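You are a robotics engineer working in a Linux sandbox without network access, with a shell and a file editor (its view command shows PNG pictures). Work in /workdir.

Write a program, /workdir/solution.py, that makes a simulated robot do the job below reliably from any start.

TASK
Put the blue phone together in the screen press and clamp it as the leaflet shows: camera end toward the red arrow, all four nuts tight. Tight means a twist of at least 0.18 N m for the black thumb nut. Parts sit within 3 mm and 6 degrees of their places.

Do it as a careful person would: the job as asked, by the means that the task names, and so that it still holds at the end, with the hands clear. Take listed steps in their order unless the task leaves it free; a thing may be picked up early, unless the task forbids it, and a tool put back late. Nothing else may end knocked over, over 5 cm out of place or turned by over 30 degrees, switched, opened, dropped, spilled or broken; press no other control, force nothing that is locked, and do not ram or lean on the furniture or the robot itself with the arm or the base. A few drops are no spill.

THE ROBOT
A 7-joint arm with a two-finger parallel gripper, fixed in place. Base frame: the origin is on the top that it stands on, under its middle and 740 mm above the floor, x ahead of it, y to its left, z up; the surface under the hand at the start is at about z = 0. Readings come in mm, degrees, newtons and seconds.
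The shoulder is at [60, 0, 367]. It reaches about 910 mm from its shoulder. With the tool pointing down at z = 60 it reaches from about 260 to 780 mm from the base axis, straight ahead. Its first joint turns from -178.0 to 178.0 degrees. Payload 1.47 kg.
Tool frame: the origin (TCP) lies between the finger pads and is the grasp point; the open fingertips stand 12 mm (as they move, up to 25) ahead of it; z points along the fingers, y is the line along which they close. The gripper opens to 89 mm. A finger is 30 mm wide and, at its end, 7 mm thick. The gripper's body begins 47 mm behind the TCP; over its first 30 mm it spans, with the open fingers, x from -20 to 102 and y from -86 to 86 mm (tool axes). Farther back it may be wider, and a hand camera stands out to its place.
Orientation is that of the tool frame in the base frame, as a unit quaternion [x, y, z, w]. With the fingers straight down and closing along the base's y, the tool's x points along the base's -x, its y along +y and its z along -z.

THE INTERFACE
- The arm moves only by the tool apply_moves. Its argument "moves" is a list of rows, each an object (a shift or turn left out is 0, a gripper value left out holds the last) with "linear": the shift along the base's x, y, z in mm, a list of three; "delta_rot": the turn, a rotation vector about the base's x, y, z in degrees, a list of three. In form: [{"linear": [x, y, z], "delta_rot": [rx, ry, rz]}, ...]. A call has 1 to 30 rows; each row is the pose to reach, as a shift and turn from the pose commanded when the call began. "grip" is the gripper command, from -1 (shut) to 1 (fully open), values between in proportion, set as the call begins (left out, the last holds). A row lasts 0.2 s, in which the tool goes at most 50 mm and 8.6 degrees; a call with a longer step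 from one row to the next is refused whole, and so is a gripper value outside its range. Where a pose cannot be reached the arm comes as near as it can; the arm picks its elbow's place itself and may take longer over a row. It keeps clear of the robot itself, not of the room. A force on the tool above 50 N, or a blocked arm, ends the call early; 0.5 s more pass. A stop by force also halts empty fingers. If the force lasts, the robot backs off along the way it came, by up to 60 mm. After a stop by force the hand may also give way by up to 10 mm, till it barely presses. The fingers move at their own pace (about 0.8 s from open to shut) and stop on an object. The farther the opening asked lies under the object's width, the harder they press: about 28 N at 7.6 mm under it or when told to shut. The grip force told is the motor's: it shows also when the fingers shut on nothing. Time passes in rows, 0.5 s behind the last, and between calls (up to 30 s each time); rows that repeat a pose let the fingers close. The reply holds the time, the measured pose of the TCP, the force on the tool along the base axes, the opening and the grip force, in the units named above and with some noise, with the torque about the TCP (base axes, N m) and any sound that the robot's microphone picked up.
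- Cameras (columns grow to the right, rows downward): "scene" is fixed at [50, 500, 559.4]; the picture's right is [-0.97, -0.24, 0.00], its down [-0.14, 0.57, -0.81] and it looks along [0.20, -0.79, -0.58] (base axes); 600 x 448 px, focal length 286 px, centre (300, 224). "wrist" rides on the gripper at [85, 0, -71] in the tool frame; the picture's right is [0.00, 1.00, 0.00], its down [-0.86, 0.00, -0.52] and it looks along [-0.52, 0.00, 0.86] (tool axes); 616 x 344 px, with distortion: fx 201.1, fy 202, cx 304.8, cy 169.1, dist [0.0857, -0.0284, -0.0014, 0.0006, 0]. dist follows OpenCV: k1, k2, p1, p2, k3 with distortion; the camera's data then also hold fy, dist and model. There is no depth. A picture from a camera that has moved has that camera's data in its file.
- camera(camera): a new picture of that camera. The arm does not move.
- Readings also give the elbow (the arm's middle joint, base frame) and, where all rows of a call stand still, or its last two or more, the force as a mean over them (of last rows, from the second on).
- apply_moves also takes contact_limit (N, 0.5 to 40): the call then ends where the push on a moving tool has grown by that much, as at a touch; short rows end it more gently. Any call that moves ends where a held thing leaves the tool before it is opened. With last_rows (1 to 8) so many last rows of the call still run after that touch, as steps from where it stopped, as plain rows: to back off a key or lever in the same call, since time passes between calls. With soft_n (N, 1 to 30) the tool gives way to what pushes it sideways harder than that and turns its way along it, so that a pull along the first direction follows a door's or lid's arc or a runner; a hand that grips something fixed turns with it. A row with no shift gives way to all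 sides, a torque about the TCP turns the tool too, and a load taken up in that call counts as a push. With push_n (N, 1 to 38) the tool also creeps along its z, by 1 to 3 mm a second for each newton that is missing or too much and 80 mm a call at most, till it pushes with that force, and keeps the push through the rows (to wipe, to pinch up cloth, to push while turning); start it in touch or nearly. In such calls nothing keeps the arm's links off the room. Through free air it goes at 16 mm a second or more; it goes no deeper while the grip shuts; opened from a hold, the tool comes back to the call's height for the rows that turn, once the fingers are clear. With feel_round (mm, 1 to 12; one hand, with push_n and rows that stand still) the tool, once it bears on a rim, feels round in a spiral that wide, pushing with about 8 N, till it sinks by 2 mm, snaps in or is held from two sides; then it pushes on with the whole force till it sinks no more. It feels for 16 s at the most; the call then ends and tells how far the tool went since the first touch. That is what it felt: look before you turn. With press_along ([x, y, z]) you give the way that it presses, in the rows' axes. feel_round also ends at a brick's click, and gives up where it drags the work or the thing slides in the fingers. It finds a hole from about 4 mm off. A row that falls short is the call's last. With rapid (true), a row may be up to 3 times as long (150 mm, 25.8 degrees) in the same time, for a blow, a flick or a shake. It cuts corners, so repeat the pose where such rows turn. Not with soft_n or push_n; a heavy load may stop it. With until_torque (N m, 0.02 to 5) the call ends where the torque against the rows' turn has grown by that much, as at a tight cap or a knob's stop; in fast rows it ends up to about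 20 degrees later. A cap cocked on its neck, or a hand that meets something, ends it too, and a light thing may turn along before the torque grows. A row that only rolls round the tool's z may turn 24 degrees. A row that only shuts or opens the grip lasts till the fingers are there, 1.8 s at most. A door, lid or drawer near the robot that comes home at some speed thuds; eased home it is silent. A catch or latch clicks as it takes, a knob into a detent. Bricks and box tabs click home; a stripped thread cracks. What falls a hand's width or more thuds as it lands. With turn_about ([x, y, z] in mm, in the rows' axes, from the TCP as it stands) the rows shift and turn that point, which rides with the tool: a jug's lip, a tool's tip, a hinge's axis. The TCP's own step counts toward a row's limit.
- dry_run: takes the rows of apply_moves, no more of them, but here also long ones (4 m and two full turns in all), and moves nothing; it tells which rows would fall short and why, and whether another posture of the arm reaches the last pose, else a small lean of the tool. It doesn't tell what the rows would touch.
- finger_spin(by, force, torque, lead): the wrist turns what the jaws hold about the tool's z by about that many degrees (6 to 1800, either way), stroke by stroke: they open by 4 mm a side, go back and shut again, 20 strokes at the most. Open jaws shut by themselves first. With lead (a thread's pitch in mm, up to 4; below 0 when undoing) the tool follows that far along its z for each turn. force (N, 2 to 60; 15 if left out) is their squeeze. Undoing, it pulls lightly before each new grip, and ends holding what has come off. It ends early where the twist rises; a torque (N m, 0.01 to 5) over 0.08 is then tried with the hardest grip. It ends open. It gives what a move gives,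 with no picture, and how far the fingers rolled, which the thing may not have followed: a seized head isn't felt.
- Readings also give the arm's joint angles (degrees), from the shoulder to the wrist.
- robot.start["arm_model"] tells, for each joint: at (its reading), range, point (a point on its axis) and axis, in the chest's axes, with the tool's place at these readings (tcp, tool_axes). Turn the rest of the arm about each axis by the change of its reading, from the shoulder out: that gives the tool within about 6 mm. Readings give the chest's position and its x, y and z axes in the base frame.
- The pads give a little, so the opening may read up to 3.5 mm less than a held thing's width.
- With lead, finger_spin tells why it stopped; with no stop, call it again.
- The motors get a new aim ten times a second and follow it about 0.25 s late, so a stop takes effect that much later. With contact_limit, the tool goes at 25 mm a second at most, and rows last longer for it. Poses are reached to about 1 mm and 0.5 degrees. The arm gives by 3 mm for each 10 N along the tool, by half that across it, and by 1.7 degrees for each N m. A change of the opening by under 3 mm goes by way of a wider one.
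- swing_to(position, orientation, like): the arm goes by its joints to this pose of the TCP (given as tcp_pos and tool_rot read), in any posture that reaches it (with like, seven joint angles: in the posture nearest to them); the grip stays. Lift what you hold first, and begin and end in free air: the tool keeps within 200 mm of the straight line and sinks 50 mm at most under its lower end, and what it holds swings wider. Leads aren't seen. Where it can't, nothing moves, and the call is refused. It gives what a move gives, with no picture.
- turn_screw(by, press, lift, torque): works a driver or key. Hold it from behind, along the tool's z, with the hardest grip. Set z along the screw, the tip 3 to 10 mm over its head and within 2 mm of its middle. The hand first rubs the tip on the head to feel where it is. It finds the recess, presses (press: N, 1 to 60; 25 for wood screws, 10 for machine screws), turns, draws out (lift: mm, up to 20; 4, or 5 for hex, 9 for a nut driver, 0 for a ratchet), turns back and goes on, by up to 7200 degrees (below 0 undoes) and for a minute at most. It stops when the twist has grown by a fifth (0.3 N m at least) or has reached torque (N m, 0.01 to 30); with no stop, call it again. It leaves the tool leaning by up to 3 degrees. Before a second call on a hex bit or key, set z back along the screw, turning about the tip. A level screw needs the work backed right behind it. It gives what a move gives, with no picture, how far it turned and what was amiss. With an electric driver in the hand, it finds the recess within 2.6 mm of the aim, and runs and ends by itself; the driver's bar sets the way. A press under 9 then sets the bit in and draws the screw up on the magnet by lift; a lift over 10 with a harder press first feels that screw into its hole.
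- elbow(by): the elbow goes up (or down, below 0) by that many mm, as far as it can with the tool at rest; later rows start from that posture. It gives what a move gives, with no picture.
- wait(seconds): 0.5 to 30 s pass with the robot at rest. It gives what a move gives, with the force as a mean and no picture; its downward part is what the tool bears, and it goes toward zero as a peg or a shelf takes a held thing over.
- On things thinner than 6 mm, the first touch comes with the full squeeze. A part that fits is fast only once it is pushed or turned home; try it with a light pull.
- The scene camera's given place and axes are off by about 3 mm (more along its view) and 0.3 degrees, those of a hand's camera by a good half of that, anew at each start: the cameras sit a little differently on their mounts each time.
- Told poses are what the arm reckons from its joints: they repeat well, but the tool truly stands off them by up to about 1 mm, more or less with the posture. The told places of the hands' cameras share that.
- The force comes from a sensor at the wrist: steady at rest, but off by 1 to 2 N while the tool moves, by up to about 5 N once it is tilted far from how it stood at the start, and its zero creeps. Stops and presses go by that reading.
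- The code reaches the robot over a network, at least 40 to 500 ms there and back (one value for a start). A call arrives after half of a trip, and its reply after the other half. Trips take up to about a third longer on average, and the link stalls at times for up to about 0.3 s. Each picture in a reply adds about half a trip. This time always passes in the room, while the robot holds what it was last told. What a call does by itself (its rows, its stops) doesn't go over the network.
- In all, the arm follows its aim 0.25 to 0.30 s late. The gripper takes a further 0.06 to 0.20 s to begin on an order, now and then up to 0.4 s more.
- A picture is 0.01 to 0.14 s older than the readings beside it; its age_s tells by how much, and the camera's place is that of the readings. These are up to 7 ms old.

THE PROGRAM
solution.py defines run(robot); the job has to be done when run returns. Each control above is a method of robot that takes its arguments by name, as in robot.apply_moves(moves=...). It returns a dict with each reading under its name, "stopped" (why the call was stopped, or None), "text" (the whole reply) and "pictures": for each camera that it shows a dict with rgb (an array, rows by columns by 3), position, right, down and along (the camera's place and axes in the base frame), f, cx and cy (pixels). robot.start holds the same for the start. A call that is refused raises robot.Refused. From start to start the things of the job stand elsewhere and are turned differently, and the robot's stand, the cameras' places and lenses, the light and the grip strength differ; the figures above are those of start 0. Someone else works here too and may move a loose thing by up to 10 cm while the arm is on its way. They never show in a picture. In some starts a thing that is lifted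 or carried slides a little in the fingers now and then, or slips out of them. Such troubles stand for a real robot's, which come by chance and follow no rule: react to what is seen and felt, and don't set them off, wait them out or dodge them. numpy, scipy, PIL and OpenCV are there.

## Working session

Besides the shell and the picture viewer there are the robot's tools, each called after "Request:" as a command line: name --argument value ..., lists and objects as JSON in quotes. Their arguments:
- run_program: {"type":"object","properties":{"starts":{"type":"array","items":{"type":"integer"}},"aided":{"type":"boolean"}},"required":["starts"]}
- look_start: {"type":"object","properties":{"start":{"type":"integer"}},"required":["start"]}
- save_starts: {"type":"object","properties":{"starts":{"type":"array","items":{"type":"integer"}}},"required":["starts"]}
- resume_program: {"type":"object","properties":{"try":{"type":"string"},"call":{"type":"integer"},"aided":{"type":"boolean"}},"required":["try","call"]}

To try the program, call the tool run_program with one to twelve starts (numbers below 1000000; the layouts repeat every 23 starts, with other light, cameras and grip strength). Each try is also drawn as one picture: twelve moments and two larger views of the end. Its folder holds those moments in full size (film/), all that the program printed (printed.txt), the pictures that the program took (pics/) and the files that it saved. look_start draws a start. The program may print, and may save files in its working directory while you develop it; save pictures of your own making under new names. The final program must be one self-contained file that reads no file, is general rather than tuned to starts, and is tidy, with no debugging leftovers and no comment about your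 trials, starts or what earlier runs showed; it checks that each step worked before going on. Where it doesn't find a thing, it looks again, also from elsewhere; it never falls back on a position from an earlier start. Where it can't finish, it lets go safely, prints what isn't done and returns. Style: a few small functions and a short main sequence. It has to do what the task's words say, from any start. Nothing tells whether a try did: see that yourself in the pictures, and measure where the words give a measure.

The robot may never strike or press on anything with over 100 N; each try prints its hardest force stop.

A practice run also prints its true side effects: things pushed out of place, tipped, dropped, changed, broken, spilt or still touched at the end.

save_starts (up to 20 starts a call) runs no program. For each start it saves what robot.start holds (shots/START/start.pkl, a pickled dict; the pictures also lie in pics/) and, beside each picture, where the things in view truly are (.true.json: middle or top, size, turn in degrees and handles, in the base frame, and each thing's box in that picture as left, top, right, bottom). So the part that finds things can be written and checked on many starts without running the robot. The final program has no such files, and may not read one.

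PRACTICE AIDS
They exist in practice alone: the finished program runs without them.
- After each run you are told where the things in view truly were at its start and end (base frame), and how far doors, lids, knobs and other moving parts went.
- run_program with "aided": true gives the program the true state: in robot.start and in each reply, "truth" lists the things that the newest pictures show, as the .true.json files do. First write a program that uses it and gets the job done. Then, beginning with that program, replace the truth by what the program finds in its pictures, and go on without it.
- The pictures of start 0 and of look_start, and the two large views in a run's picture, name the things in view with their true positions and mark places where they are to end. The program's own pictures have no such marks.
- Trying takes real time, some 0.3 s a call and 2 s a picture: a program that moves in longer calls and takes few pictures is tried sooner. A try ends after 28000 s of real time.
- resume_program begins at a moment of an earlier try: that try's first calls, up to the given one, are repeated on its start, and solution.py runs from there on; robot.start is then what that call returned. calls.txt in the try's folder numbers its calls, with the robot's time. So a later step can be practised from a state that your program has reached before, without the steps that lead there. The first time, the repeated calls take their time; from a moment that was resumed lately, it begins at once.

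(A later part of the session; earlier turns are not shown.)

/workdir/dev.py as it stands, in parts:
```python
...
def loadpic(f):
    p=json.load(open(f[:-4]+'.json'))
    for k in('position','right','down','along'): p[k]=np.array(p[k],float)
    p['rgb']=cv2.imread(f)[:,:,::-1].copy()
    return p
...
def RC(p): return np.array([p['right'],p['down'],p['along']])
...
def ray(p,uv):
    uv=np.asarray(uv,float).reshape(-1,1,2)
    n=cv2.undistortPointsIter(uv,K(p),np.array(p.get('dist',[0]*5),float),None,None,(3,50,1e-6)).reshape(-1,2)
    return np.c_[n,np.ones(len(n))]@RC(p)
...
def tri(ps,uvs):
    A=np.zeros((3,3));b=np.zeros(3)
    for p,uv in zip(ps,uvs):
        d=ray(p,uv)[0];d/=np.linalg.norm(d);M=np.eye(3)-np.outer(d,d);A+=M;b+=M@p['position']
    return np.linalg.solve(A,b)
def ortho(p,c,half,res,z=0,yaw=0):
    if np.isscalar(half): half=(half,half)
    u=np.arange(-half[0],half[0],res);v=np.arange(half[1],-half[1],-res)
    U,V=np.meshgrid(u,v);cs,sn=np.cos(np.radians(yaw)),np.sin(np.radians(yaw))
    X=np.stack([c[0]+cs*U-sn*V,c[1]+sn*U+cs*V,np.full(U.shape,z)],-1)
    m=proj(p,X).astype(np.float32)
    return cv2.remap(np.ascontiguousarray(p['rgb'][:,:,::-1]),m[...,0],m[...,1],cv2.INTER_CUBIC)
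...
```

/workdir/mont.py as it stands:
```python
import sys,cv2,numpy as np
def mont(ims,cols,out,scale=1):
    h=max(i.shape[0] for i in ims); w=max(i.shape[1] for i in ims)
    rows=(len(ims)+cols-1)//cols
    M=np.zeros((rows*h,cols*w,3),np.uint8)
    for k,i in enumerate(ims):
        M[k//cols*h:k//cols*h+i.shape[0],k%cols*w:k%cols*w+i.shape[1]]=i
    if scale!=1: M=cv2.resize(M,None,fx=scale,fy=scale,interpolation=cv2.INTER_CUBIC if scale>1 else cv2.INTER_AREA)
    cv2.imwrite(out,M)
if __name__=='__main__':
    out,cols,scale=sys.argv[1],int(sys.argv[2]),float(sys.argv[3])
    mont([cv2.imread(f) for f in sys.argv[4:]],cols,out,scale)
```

View /workdir/tmp/a.png

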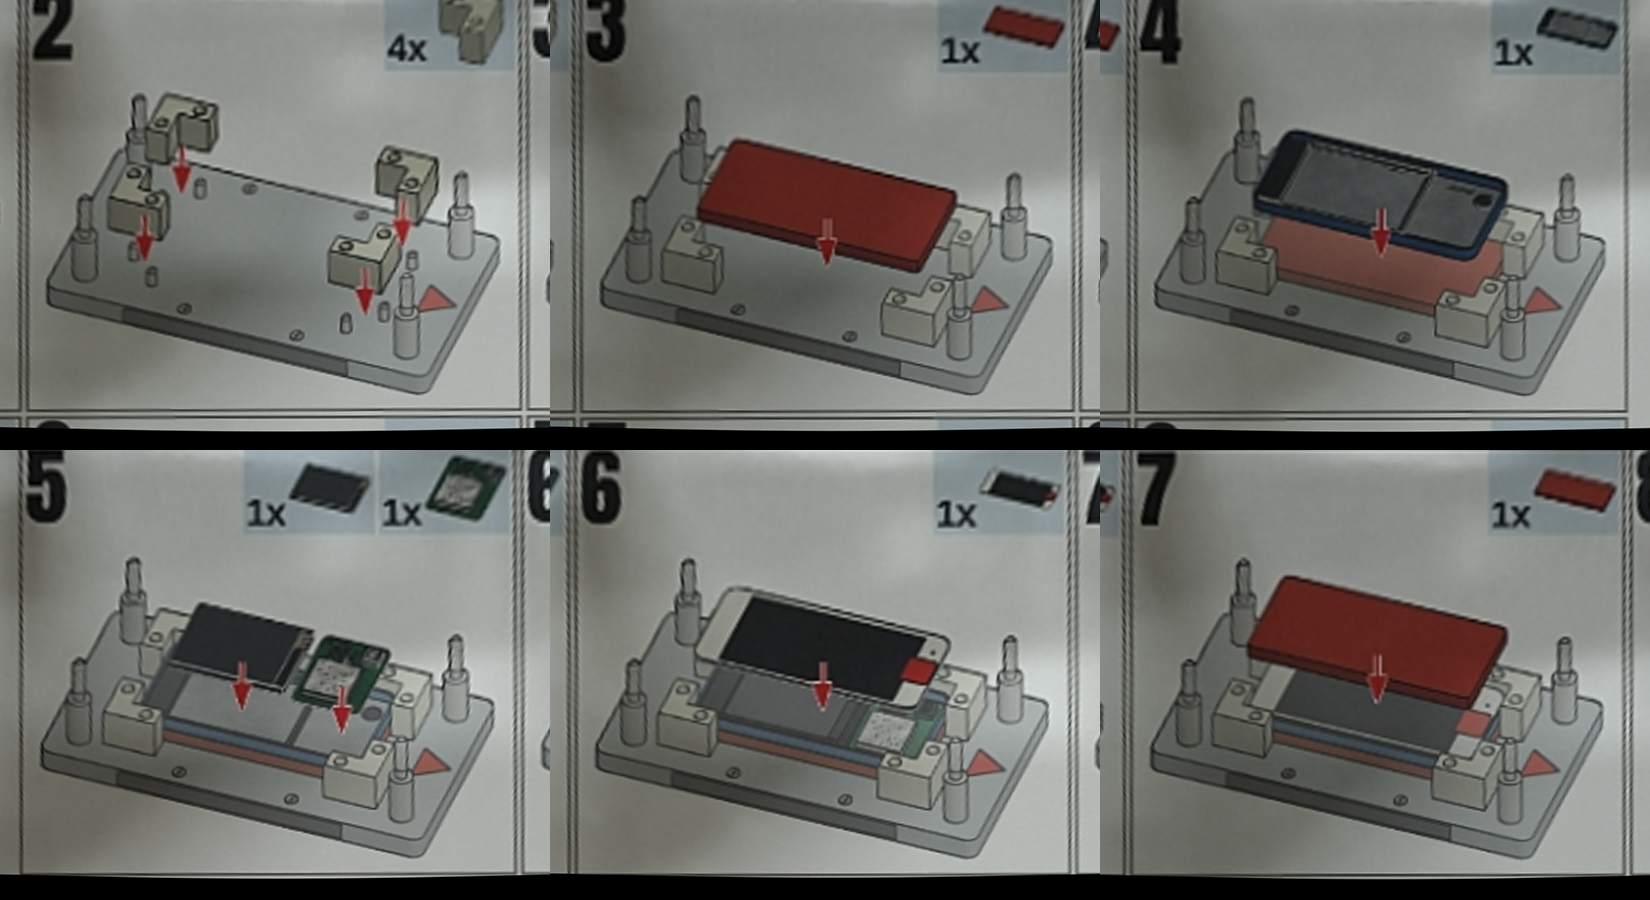

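View /workdir/tmp/b.png

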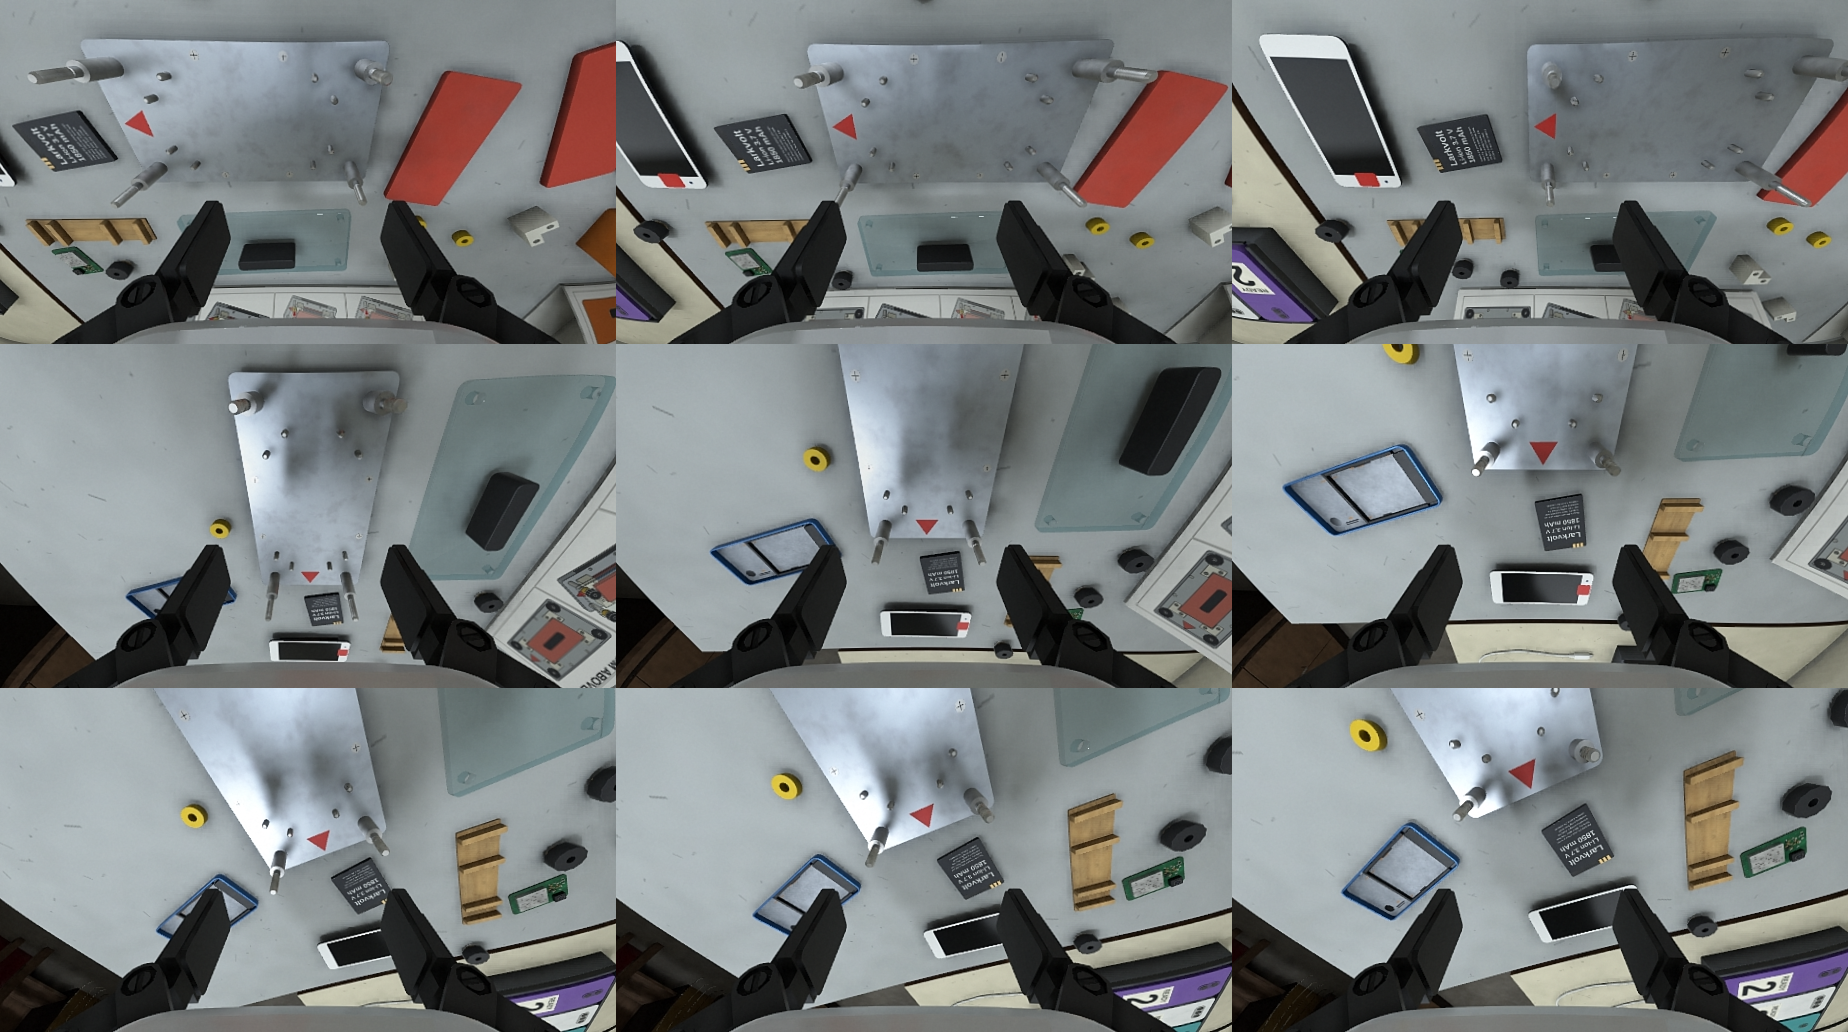

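View /workdir/tmp/c.png

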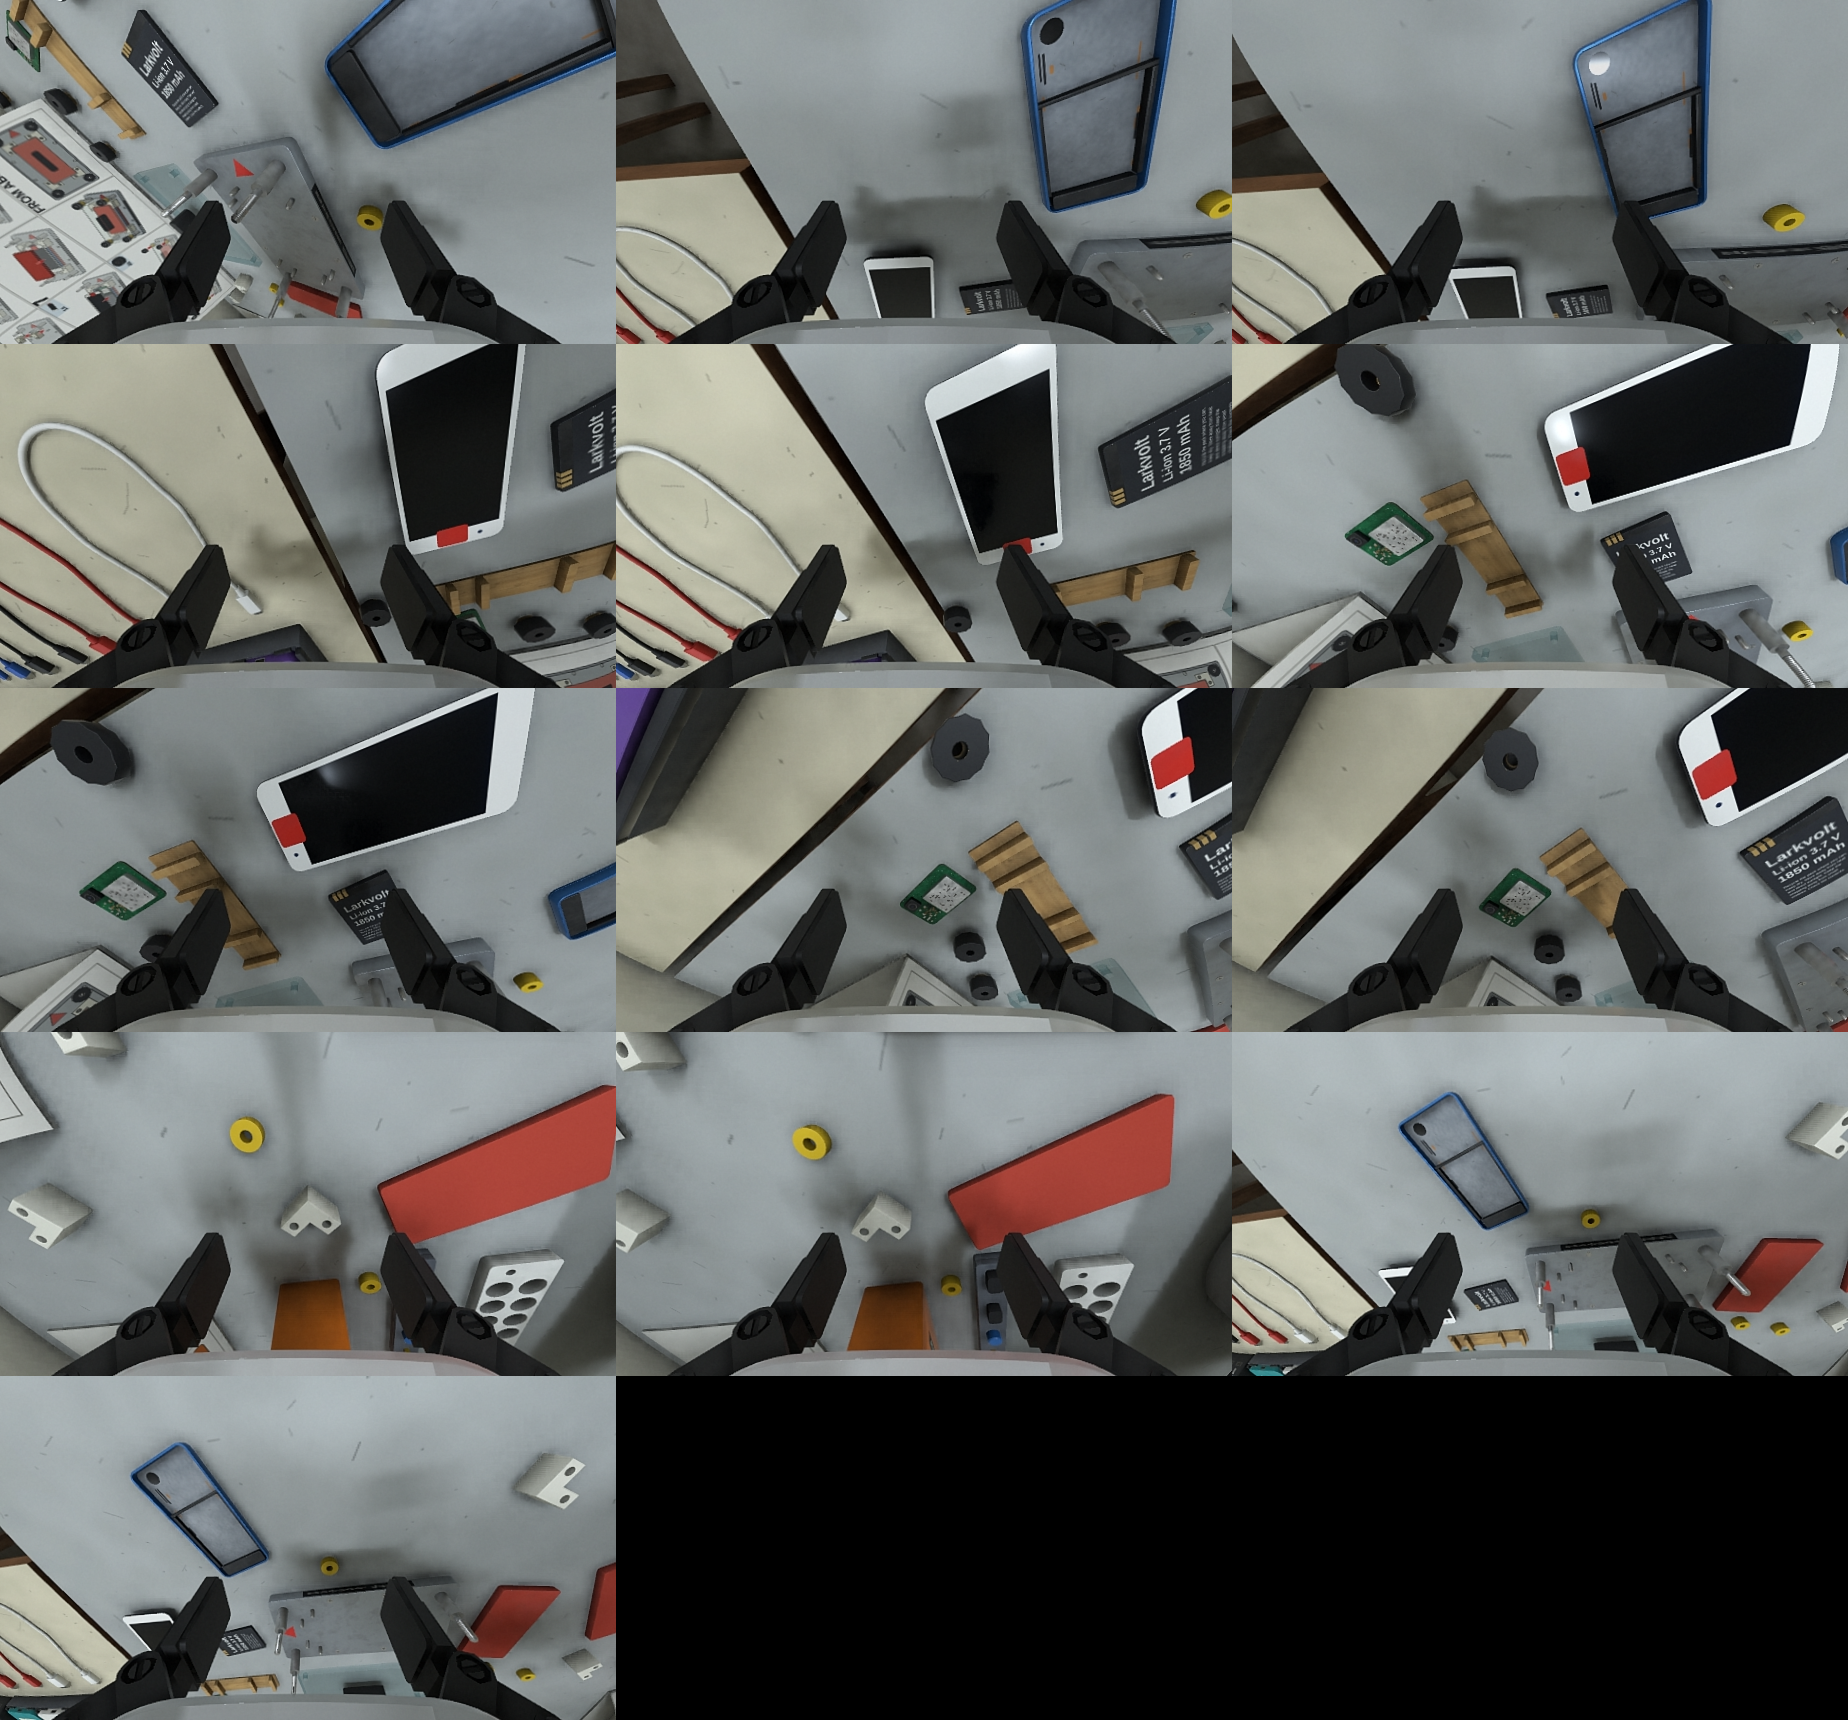

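```bash
cd /workdir; cat > ba.py <<'E'
from dev import *
from scipy.optimize import least_squares
def adj(p,x):
    q=dict(p); R=RC(p)
    q['position']=p['position']+x[:3]@R
    R=Rot.from_rotvec(x[3:6],degrees=True).as_matrix().T@R
    q['right'],q['down'],q['along']=R
    if len(x)>6:
        q['f']=p['f']+x[6];q['fy']=p['fy']+x[7];q['cx']=p['cx']+x[8];q['cy']=p['cy']+x[9]
        d=list(p['dist']);d[0]+=x[10]/100;d[1]+=x[11]/100;q['dist']=d
    return q
def matches(P):
    sift=cv2.SIFT_create(contrastThreshold=0.015,enable_precise_upscale=True)
    mask=np.full((344,616),255,np.uint8);mask[195:]=0;mask[195:300,240:375]=255
    F=[sift.detectAndCompute(cv2.cvtColor(p['rgb'],cv2.COLOR_RGB2GRAY),mask) for p in P]
    M=[]
    for i in range(len(P)):
        for j in range(i):
            if F[i][1] is None or F[j][1] is None or len(F[j][1])<2: continue
            if np.linalg.norm(P[i]['position']-P[j]['position'])<20: continue
            m=[a for a,b in cv2.BFMatcher().knnMatch(F[i][1],F[j][1],k=2) if a.distance<.75*b.distance]
            if len(m)<4: continue
            a=np.array([F[i][0][k.queryIdx].pt for k in m]);b=np.array([F[j][0][k.trainIdx].pt for k in m])
            e=epi(P[i],P[j],a,b);ok=abs(e)<5
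            if ok.sum()>3: M.append((i,j,a[ok][:40],b[ok][:40]))
    return M
def epi(p,q,a,b):
    d=ray(p,a);e=ray(q,b);t=p['position']-q['position']
    n=np.cross(t,d);m=np.cross(t,e)
    return (n*e).sum(1)*200/np.sqrt(((n@RC(q).T)[:,:2]**2).sum(1)+((m@RC(p).T)[:,:2]**2).sum(1))
def solve(P,M,n):
    def res(x):
        Q=[adj(p,x) for p in P]
        return np.concatenate([epi(Q[i],Q[j],a,b) for i,j,a,b in M]+[x[:3]/5])
    r=least_squares(res,np.zeros(n),loss='cauchy',f_scale=.3,diff_step=None,x_scale=1.)
    print(r.x,np.median(abs(r.fun)),len(r.fun),'\n sd',.3*np.sqrt(np.diag(np.linalg.inv(r.jac.T@r.jac))))
    return r.x
if __name__=='__main__':
    P=[loadpic(f) for f in sorted(glob.glob('runs/00[45]_start11/pics/*_wrist.png'))]
    M=matches(P);print(len(M))
    print(np.median(abs(np.concatenate([epi(P[i],P[j],a,b) for i,j,a,b in M]))))
    solve(P,M,6);solve(P,M,12)
E
time python3 ba.py
```

```text
451
0.4289380340537183
[-0.3   0.76 -1.37 -0.05  0.23  0.13] 0.2869693143327458 9109 
 sd [0.04 0.06 0.04 0.01 0.01 0.  ]
[-0.47  0.48 -1.25  0.09  0.07  0.14  0.15 -0.02 -0.95 -0.76  0.13 -0.07] 0.26842620926493493 9109 
 sd [0.04 0.07 0.06 0.01 0.01 0.   0.08 0.07 0.05 0.06 0.07 0.03]
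real	0m10.971s
user	0m14.719s
sys	0m0.554s
```

```bash
cd /workdir; cat >> dev.py <<'E'
def grid(o,half,res,step=10):
    if np.isscalar(half): half=(half,half)
    o=o.copy();g=o.copy()
    for x in range(-int(half[0]//step)*step,int(half[0])+1,step):
        u=int(round((x+half[0])/res));cv2.line(g,(u,0),(u,o.shape[0]),(0,255,0),1);cv2.putText(o,str(x),(u+2,12),0,.4,(0,255,255),1)
    for y in range(-int(half[1]//step)*step,int(half[1])+1,step):
        v=int(round((half[1]-y)/res));cv2.line(g,(0,v),(o.shape[1],v),(0,255,0),1);cv2.putText(o,str(y),(2,v-2),0,.4,(0,255,255),1)
    return cv2.addWeighted(o,.8,g,.2,0)
E
python3 - <<'E'
from ba import *
x=np.array([-0.47,0.48,-1.25,0.09,0.07,0.14,0.15,-0.02,-0.95,-0.76,0.13,-0.07])
fs=sorted(glob.glob('runs/005_start11/pics/*_wrist.png'))[1:]
P=[adj(loadpic(f),x) for f in fs[8:17]]
def uv(x,y): 
    k=int(y//344*3+x//616)
    return P[k],(x%616,y%344)
def T(*a):
    q=[uv(*b) for b in a]; return tri([x[0] for x in q],[x[1] for x in q])
print('screw',T((194,55),(914,58),(1633,56),(1467,355),(184,716),(834,771),(1420,714)))
print('screw',T((283,56),(1001,57),(1724,52),(855,376)))
print('screw',T((1004,375),(369,479),(290,172)))
print('screw',T((1622,355),(356,748),(960,705),(195,175),(916,176)))
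print('tip',T((125,123),(833,126),(1535,126),(927,535),(1543,465),(1531,788)))
print('post',T((31,77),(798,81),(1477,471),(274,889),(1457,817)))
print('pin',T((161,77),(883,81),(1491,398),(1454,744),(862,795)))
c=(245,-379)
ims=[grid(ortho(P[k],c,(115,70),.25,z=12,yaw=-90),(115,70),.25) for k in (1,3,5,8)]
mont(ims,2,'tmp/a.png')
E
```

```text
screw [ 195.05 -376.33   22.43]
screw [ 192.35 -324.44   10.03]
screw [ 289.1  -324.44    8.39]
screw [ 278.77 -386.14   35.93]
tip [ 240.78 -451.73   11.01]
post [ 200.55 -440.58   60.04]
pin [ 205.46 -405.97   18.52]
```

View /workdir/tmp/a.png

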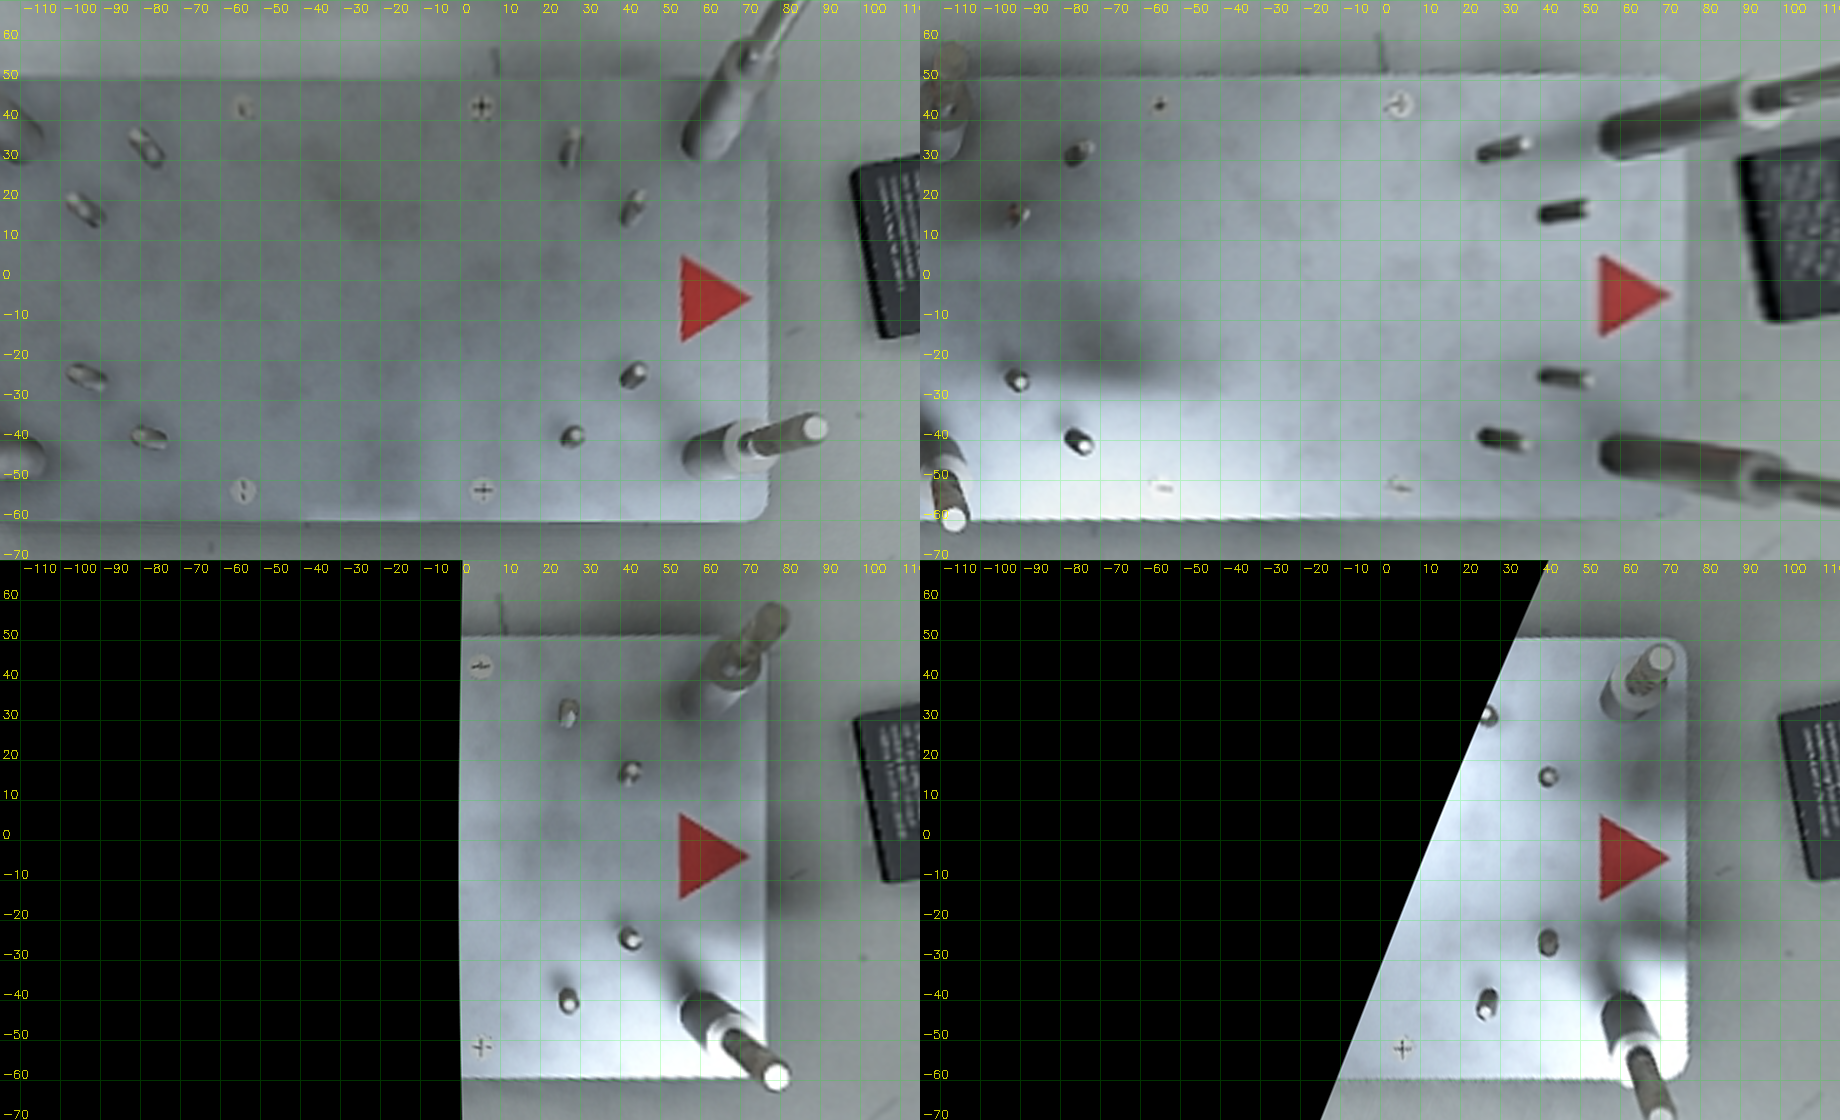

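```bash
cd /workdir; cat > base_probe.py <<'E'
import numpy as np, cv2, pickle
from scipy.spatial.transform import Rotation as Rot
np.set_printoptions(precision=2,suppress=True,linewidth=160)
def Rz(a): return Rot.from_euler('z',a,degrees=True).as_matrix()
def Ry(a): return Rot.from_euler('y',a,degrees=True).as_matrix()
def Rx(a): return Rot.from_euler('x',a,degrees=True).as_matrix()
DOWN=np.diag([1.,-1,-1])   # yaw = direction of tool x (camera side)
CAM=np.array([85.,0,-71])
def wrap(a): return (a+180)%360-180
def to_c(p,R):
    az=np.degrees(np.arctan2(p[1],p[0]-60)); z=R[:,2]
    ax=np.cross([0,0,-1],z); s=np.linalg.norm(ax); rv=ax/max(s,1e-9)*np.degrees(np.arctan2(s,-z[2]))
    R0=Rot.from_rotvec(-rv,degrees=True).as_matrix()@R
    return np.r_[np.hypot(p[0]-60,p[1]),az,p[2],wrap(np.degrees(np.arctan2(R0[1,0],R0[0,0]))-az),(Rz(-az)@rv)[:2]]
def from_c(c):
    return np.array([60,0,c[2]])+Rz(c[1])@[c[0],0,0],Rz(c[1])@Rot.from_rotvec([c[4],c[5],0],degrees=True).as_matrix()@Rz(c[3])@DOWN
class Arm:
    def __init__(s,robot):
        s.r=robot; s.last=robot.start; s.sync()
    def sync(s):
        s.p=np.array(s.last['tcp_pos']); s.R=Rot.from_quat(s.last['tool_rot']).as_matrix()
    def send(s,poses,**kw):
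        for k in range(0,len(poses),30):
            ch=poses[k:k+30]
            rows=[dict(linear=list(p-s.p),delta_rot=list(Rot.from_matrix(R@s.R.T).as_rotvec(degrees=True))) for p,R in ch]
            s.last=s.r.apply_moves(moves=rows,**kw)
            s.p,s.R=ch[-1]
            if s.last['stopped'] or 'commanded pose' in s.last['text']:
                print('STOP',s.last['tcp_pos'],s.last['wrist_force'],s.last['text'].split('chest axes')[1].split('\n',1)[1:]); s.sync(); break
        return s.last
    def go(s,p,R=None,step=40,hold=0,**kw):
        R=s.R if R is None else R
        p=np.array(p,float)
        d=p-s.p; rv=Rot.from_matrix(R@s.R.T).as_rotvec(degrees=True)
        n=int(max(1,np.ceil(np.linalg.norm(d)/step),np.ceil(np.linalg.norm(rv)/8)))
        return s.send([(s.p+d*(i+1)/n,Rot.from_rotvec(rv*(i+1)/n,degrees=True).as_matrix()@s.R) for i in range(n)]+[(p,R)]*hold,**kw)
    def arc(s,p,R,**kw):
        a=to_c(s.p,s.R);b=to_c(np.array(p,float),R);d=b-a
        n=int(max(1,np.ceil(np.linalg.norm([d[0],np.radians(d[1])*max(a[0],b[0]),d[2]])/45),np.ceil((abs(d[1]+d[3])+np.linalg.norm(d[4:])+abs(d[1])*.7)/8)))
        return s.send([from_c(a+d*(i+1)/n) for i in range(n)],**kw)
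    def pic(s,c='wrist'):
        return s.r.camera(camera=c)
    def say(s,t=''):
        r=s.last;print(t,r['time_s'],r['tcp_pos'],'F',r['wrist_force'],'M',r['moment'],'op',r['opening'],r['finger_force'],r['text'].split('chest axes')[1].split('\n',1)[1:])
E
cat base_probe.py > solution.py; cat >> solution.py <<'E'
def run(robot):
    a=Arm(robot)
    a.go([a.p[0],a.p[1],max(a.p[2],340)])
    c=to_c(a.p,a.R);c[0]=min(c[0],340);a.arc(*from_c(c))
    for az in (-75,-25,25,75):
        a.arc(*from_c([340,az,330,0,0,-30]));a.pic();a.say();print(a.last['joint angles'])
E
```

```text
(no output)
```

Request:
run_program --starts '[23,24,25]'

```text
start 23: the program ran to its end; ended at 23 s after 11 calls; force stops 0; side effects: none; picture: runs/006_start23/film.png
truly, at the start (base frame, mm): cream corner block middle [431.0, 74.0, 11.0], turned 61.0 degrees; cream corner block middle [474.0, 261.0, 11.0], turned -175.0 degrees; cream corner block middle [461.0, 120.0, 11.0], turned -156.0 degrees; cream corner block middle [539.0, 235.0, 11.0], turned -149.0 degrees; red press pad middle [323.0, -252.0, 4.0], turned 44.0 degrees; red press pad middle [369.0, -16.0, 4.0], turned -145.0 degrees; blue phone body middle [574.0, -293.0, 4.0], turned 50.0 degrees; small main board middle [769.0, -262.0, 7.0], turned -54.0 degrees; slim black battery middle [668.0, -218.0, 2.0], turned -36.0 degrees; white touch screen middle [670.0, -330.0, 10.0], turned 45.0 degrees; clear press plate middle [592.0, -35.0, 16.0], turned -58.0 degrees; yellow buffer middle [483.0, 50.0, 5.0], turned -89.0 degrees; yellow buffer middle [519.0, 125.0, 5.0], turned -112.0 degrees; yellow buffer middle [435.0, 173.0, 5.0], turned -120.0 degrees; yellow buffer middle [382.0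, 113.0, 5.0], turned -13.0 degrees; black thumb nut middle [717.0, -116.0, 7.0], turned -140.0 degrees
truly, at the end (base frame, mm): cream corner block middle [431.0, 74.0, 11.0], turned 61.0 degrees; cream corner block middle [474.0, 261.0, 11.0], turned -175.0 degrees; cream corner block middle [461.0, 120.0, 11.0], turned -156.0 degrees; cream corner block middle [539.0, 235.0, 11.0], turned -149.0 degrees; red press pad middle [369.0, -16.0, 4.0], turned -145.0 degrees; small main board middle [769.0, -262.0, 7.0], turned -54.0 degrees; slim black battery middle [668.0, -218.0, 2.0], turned -36.0 degrees; white touch screen middle [670.0, -330.0, 10.0], turned 45.0 degrees; clear press plate middle [592.0, -35.0, 16.0], turned -58.0 degrees; yellow buffer middle [483.0, 50.0, 5.0], turned -89.0 degrees; yellow buffer middle [519.0, 125.0, 5.0], turned -112.0 degrees; yellow buffer middle [435.0, 173.0, 5.0], turned -120.0 degrees; yellow buffer middle [382.0, 113.0, 5.0], turned -13.0 degrees; black thumb nut middle [717.0, -116.0, 7.0], turned -140.0 degrees; black thumb nut middle [804.0, -188.0, 7.0], turned -167.0 degrees; black cell case middle [60.0, 279.0, 43.0], turned -45.0 degrees
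 12.6 [148.1, -328.3, 330.2] F [-0.2, -0.9, -0.6] M [0.06, -0.05, 0.01] op 88.8 0.0 []
[-35.1, -60.9, -39.0, 163.2, -53.3, 49.0, 38.0]
 16.0 [367.8, -143.8, 329.4] F [0.4, -0.6, -0.3] M [0.06, 0.02, 0.02] op 88.8 0.1 []
[2.5, -54.5, -29.3, 165.0, -40.6, 40.2, 28.9]
 19.6 [367.5, 143.9, 330.0] F [0.1, -0.4, -0.2] M [0.06, 0.01, 0.01] op 88.8 0.0 []
[42.1, -51.5, -19.2, 166.4, -27.1, 35.3, 19.0]
 23.0 [147.5, 328.6, 329.7] F [0.5, 0.9, -0.1] M [-0.1, 0.05, 0.02] op 88.8 0.0 []
[82.9, -49.6, -9.1, 166.9, -12.9, 32.9, 9.0]

start 24: the program ran to its end; ended at 21 s after 10 calls; force stops 0; side effects: none; picture: runs/006_start24/film.png
truly, at the start (base frame, mm): cream corner block middle [269.0, -227.0, 11.0], turned 143.0 degrees; cream corner block middle [215.0, -218.0, 11.0], turned 5.0 degrees; cream corner block middle [481.0, -146.0, 11.0], turned -124.0 degrees; cream corner block middle [409.0, -175.0, 11.0], turned 133.0 degrees; red press pad middle [45.0, -247.0, 4.0], turned 65.0 degrees; red press pad middle [284.0, -124.0, 4.0], turned 15.0 degrees; blue phone body middle [5.0, -459.0, 4.0], turned 118.0 degrees; small main board middle [309.0, -632.0, 11.0], turned -107.0 degrees; slim black battery middle [351.0, -557.0, 8.0], turned -91.0 degrees; white touch screen middle [113.0, -675.0, 7.0], turned -4.0 degrees; clear press plate middle [335.0, -410.0, 16.0], turned -90.0 degrees; yellow buffer middle [384.0, -126.0, 5.0], turned -41.0 degrees; yellow buffer middle [142.0, -177.0, 5.0], turned -117.0 degrees; yellow buffer middle [324.0, -220.0, 5.0], turned -152.0 degrees; yellow buffer middle [99.0, -364.0, 5.0], turned -67.0 degrees; black thumb nut middle [119.0, -480.0, 7.0], turned -169.0 degrees
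truly, at the end (base frame, mm): cream corner block middle [269.0, -227.0, 11.0], turned 143.0 degrees; cream corner block middle [215.0, -218.0, 11.0], turned 5.0 degrees; cream corner block middle [481.0, -146.0, 11.0], turned -124.0 degrees; cream corner block middle [409.0, -175.0, 11.0], turned 133.0 degrees; red press pad middle [45.0, -247.0, 4.0], turned 65.0 degrees; red press pad middle [284.0, -124.0, 4.0], turned 15.0 degrees; blue phone body middle [5.0, -459.0, 4.0], turned 118.0 degrees; small main board middle [309.0, -632.0, 11.0], turned -107.0 degrees; slim black battery middle [351.0, -557.0, 8.0], turned -91.0 degrees; white touch screen middle [113.0, -675.0, 7.0], turned -4.0 degrees; clear press plate middle [335.0, -410.0, 16.0], turned -90.0 degrees; yellow buffer middle [142.0, -177.0, 5.0], turned -117.0 degrees; yellow buffer middle [99.0, -364.0, 5.0], turned -67.0 degrees; black thumb nut middle [119.0, -480.0, 7.0], turned -169.0 degrees; black thumb nut middle [448.0, -707.0, 7.0], turned 81.0 degrees; black thumb nut middle [187.0, -570.0, 7.0], turned -62.0 degrees
 7.6 [147.8, -328.7, 329.9] F [-0.2, -0.6, -0.1] M [0.07, -0.04, 0.02] op 88.8 0.1 []
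[-51.0, -52.9, -26.1, 165.2, -35.9, 38.5, 25.4]
 11.6 [368.4, -143.8, 330.0] F [-0.1, -0.9, 0.2] M [0.11, -0.01, 0.05] op 88.8 0.1 []
[-11.6, -50.4, -15.4, 166.5, -21.4, 34.1, 15.1]
 15.7 [367.6, 144.0, 330.0] F [-0.2, -0.3, 0.1] M [0.04, -0.03, 0.01] op 88.8 0.0 []
[29.9, -49.5, -5.4, 167.0, -8.6, 32.7, 6.4]
 19.6 [147.3, 328.5, 330.0] F [0.1, -0.1, 0.0] M [0.02, 0.01, 0.0] op 88.8 0.0 []
[72.6, -49.4, 3.2, 167.2, 3.8, 32.2, -2.4]

start 25: the program ran to its end; ended at 19 s after 10 calls; force stops 0; side effects: none; picture: runs/006_start25/film.png
truly, at the start (base frame, mm): cream corner block middle [356.0, -102.0, 11.0], turned 59.0 degrees; cream corner block middle [384.0, -240.0, 11.0], turned 83.0 degrees; cream corner block middle [418.0, -61.0, 11.0], turned 108.0 degrees; cream corner block middle [482.0, -129.0, 11.0], turned -129.0 degrees; red press pad middle [225.0, -246.0, 4.0], turned -5.0 degrees; red press pad middle [236.0, -113.0, 4.0], turned -5.0 degrees; blue phone body middle [231.0, -573.0, 4.0], turned 89.0 degrees; small main board middle [346.0, -661.0, 9.0], turned -89.0 degrees; slim black battery middle [310.0, -573.0, 11.0], turned -75.0 degrees; white touch screen middle [195.0, -655.0, 10.0], turned 1.0 degrees; clear press plate middle [338.0, -414.0, 16.0], turned -88.0 degrees; yellow buffer middle [257.0, -361.0, 5.0], turned -106.0 degrees; yellow buffer middle [339.0, -210.0, 5.0], turned -4.0 degrees; yellow buffer middle [50.0, -311.0, 5.0], turned -8.0 degrees; yellow buffer middle [414.0, -123.0, 5.0], turned 32.0 degrees; black thumb nut middle [42.0, -489.0, 7.0], turned -96.0 degrees
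truly, at the end (base frame, mm): cream corner block middle [356.0, -102.0, 11.0], turned 59.0 degrees; cream corner block middle [384.0, -240.0, 11.0], turned 83.0 degrees; cream corner block middle [418.0, -61.0, 11.0], turned 108.0 degrees; cream corner block middle [482.0, -129.0, 11.0], turned -129.0 degrees; red press pad middle [225.0, -246.0, 4.0], turned -5.0 degrees; red press pad middle [236.0, -113.0, 4.0], turned -5.0 degrees; blue phone body middle [231.0, -573.0, 4.0], turned 89.0 degrees; small main board middle [346.0, -661.0, 9.0], turned -89.0 degrees; slim black battery middle [310.0, -573.0, 11.0], turned -75.0 degrees; white touch screen middle [195.0, -655.0, 10.0], turned 1.0 degrees; clear press plate middle [338.0, -414.0, 16.0], turned -88.0 degrees; yellow buffer middle [50.0, -311.0, 5.0], turned -8.0 degrees; black thumb nut middle [42.0, -489.0, 7.0], turned -96.0 degrees; black thumb nut middle [504.0, -662.0, 7.0], turned -75.0 degrees; black thumb nut middle [418.0, -678.0, 7.0], turned -156.0 degrees; black thumb nut middle [408.0, -595.0, 7.0], turned 94.0 degrees
 7.3 [148.1, -328.3, 330.4] F [0.3, 0.2, -0.4] M [-0.05, 0.04, -0.03] op 88.8 0.0 []
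[-51.9, -52.9, -25.2, 165.5, -34.8, 37.9, 24.6]
 11.4 [367.4, -144.2, 330.1] F [0.1, 0.7, -0.2] M [-0.1, 0.0, -0.06] op 88.8 0.0 []
[-12.3, -50.5, -14.7, 166.7, -20.6, 34.0, 14.2]
 14.8 [366.9, 143.2, 330.0] F [-0.5, 0.1, -0.4] M [0.0, -0.09, -0.02] op 88.8 0.0 []
[29.6, -50.1, -5.4, 167.6, -8.0, 32.3, 5.7]
 18.9 [147.9, 328.2, 329.5] F [-0.1, 0.2, -0.5] M [0.01, -0.02, -0.01] op 88.8 0.1 []
[72.7, -49.2, 2.6, 167.2, 4.1, 32.3, -3.0]
```

```bash
cd /workdir; ls runs
```

```text
002_start1
004_start11
005_start11
006_start23
006_start24
006_start25
```

```bash
cd /workdir; ls runs; python3 mont.py tmp/a.png 3 1 runs/006_start23/pics/0*[1-9]*_wrist.png runs/006_start25/pics/0*[1-9]*_wrist.png
```

```text
002_start1
004_start11
005_start11
006_start23
006_start24
006_start25
```

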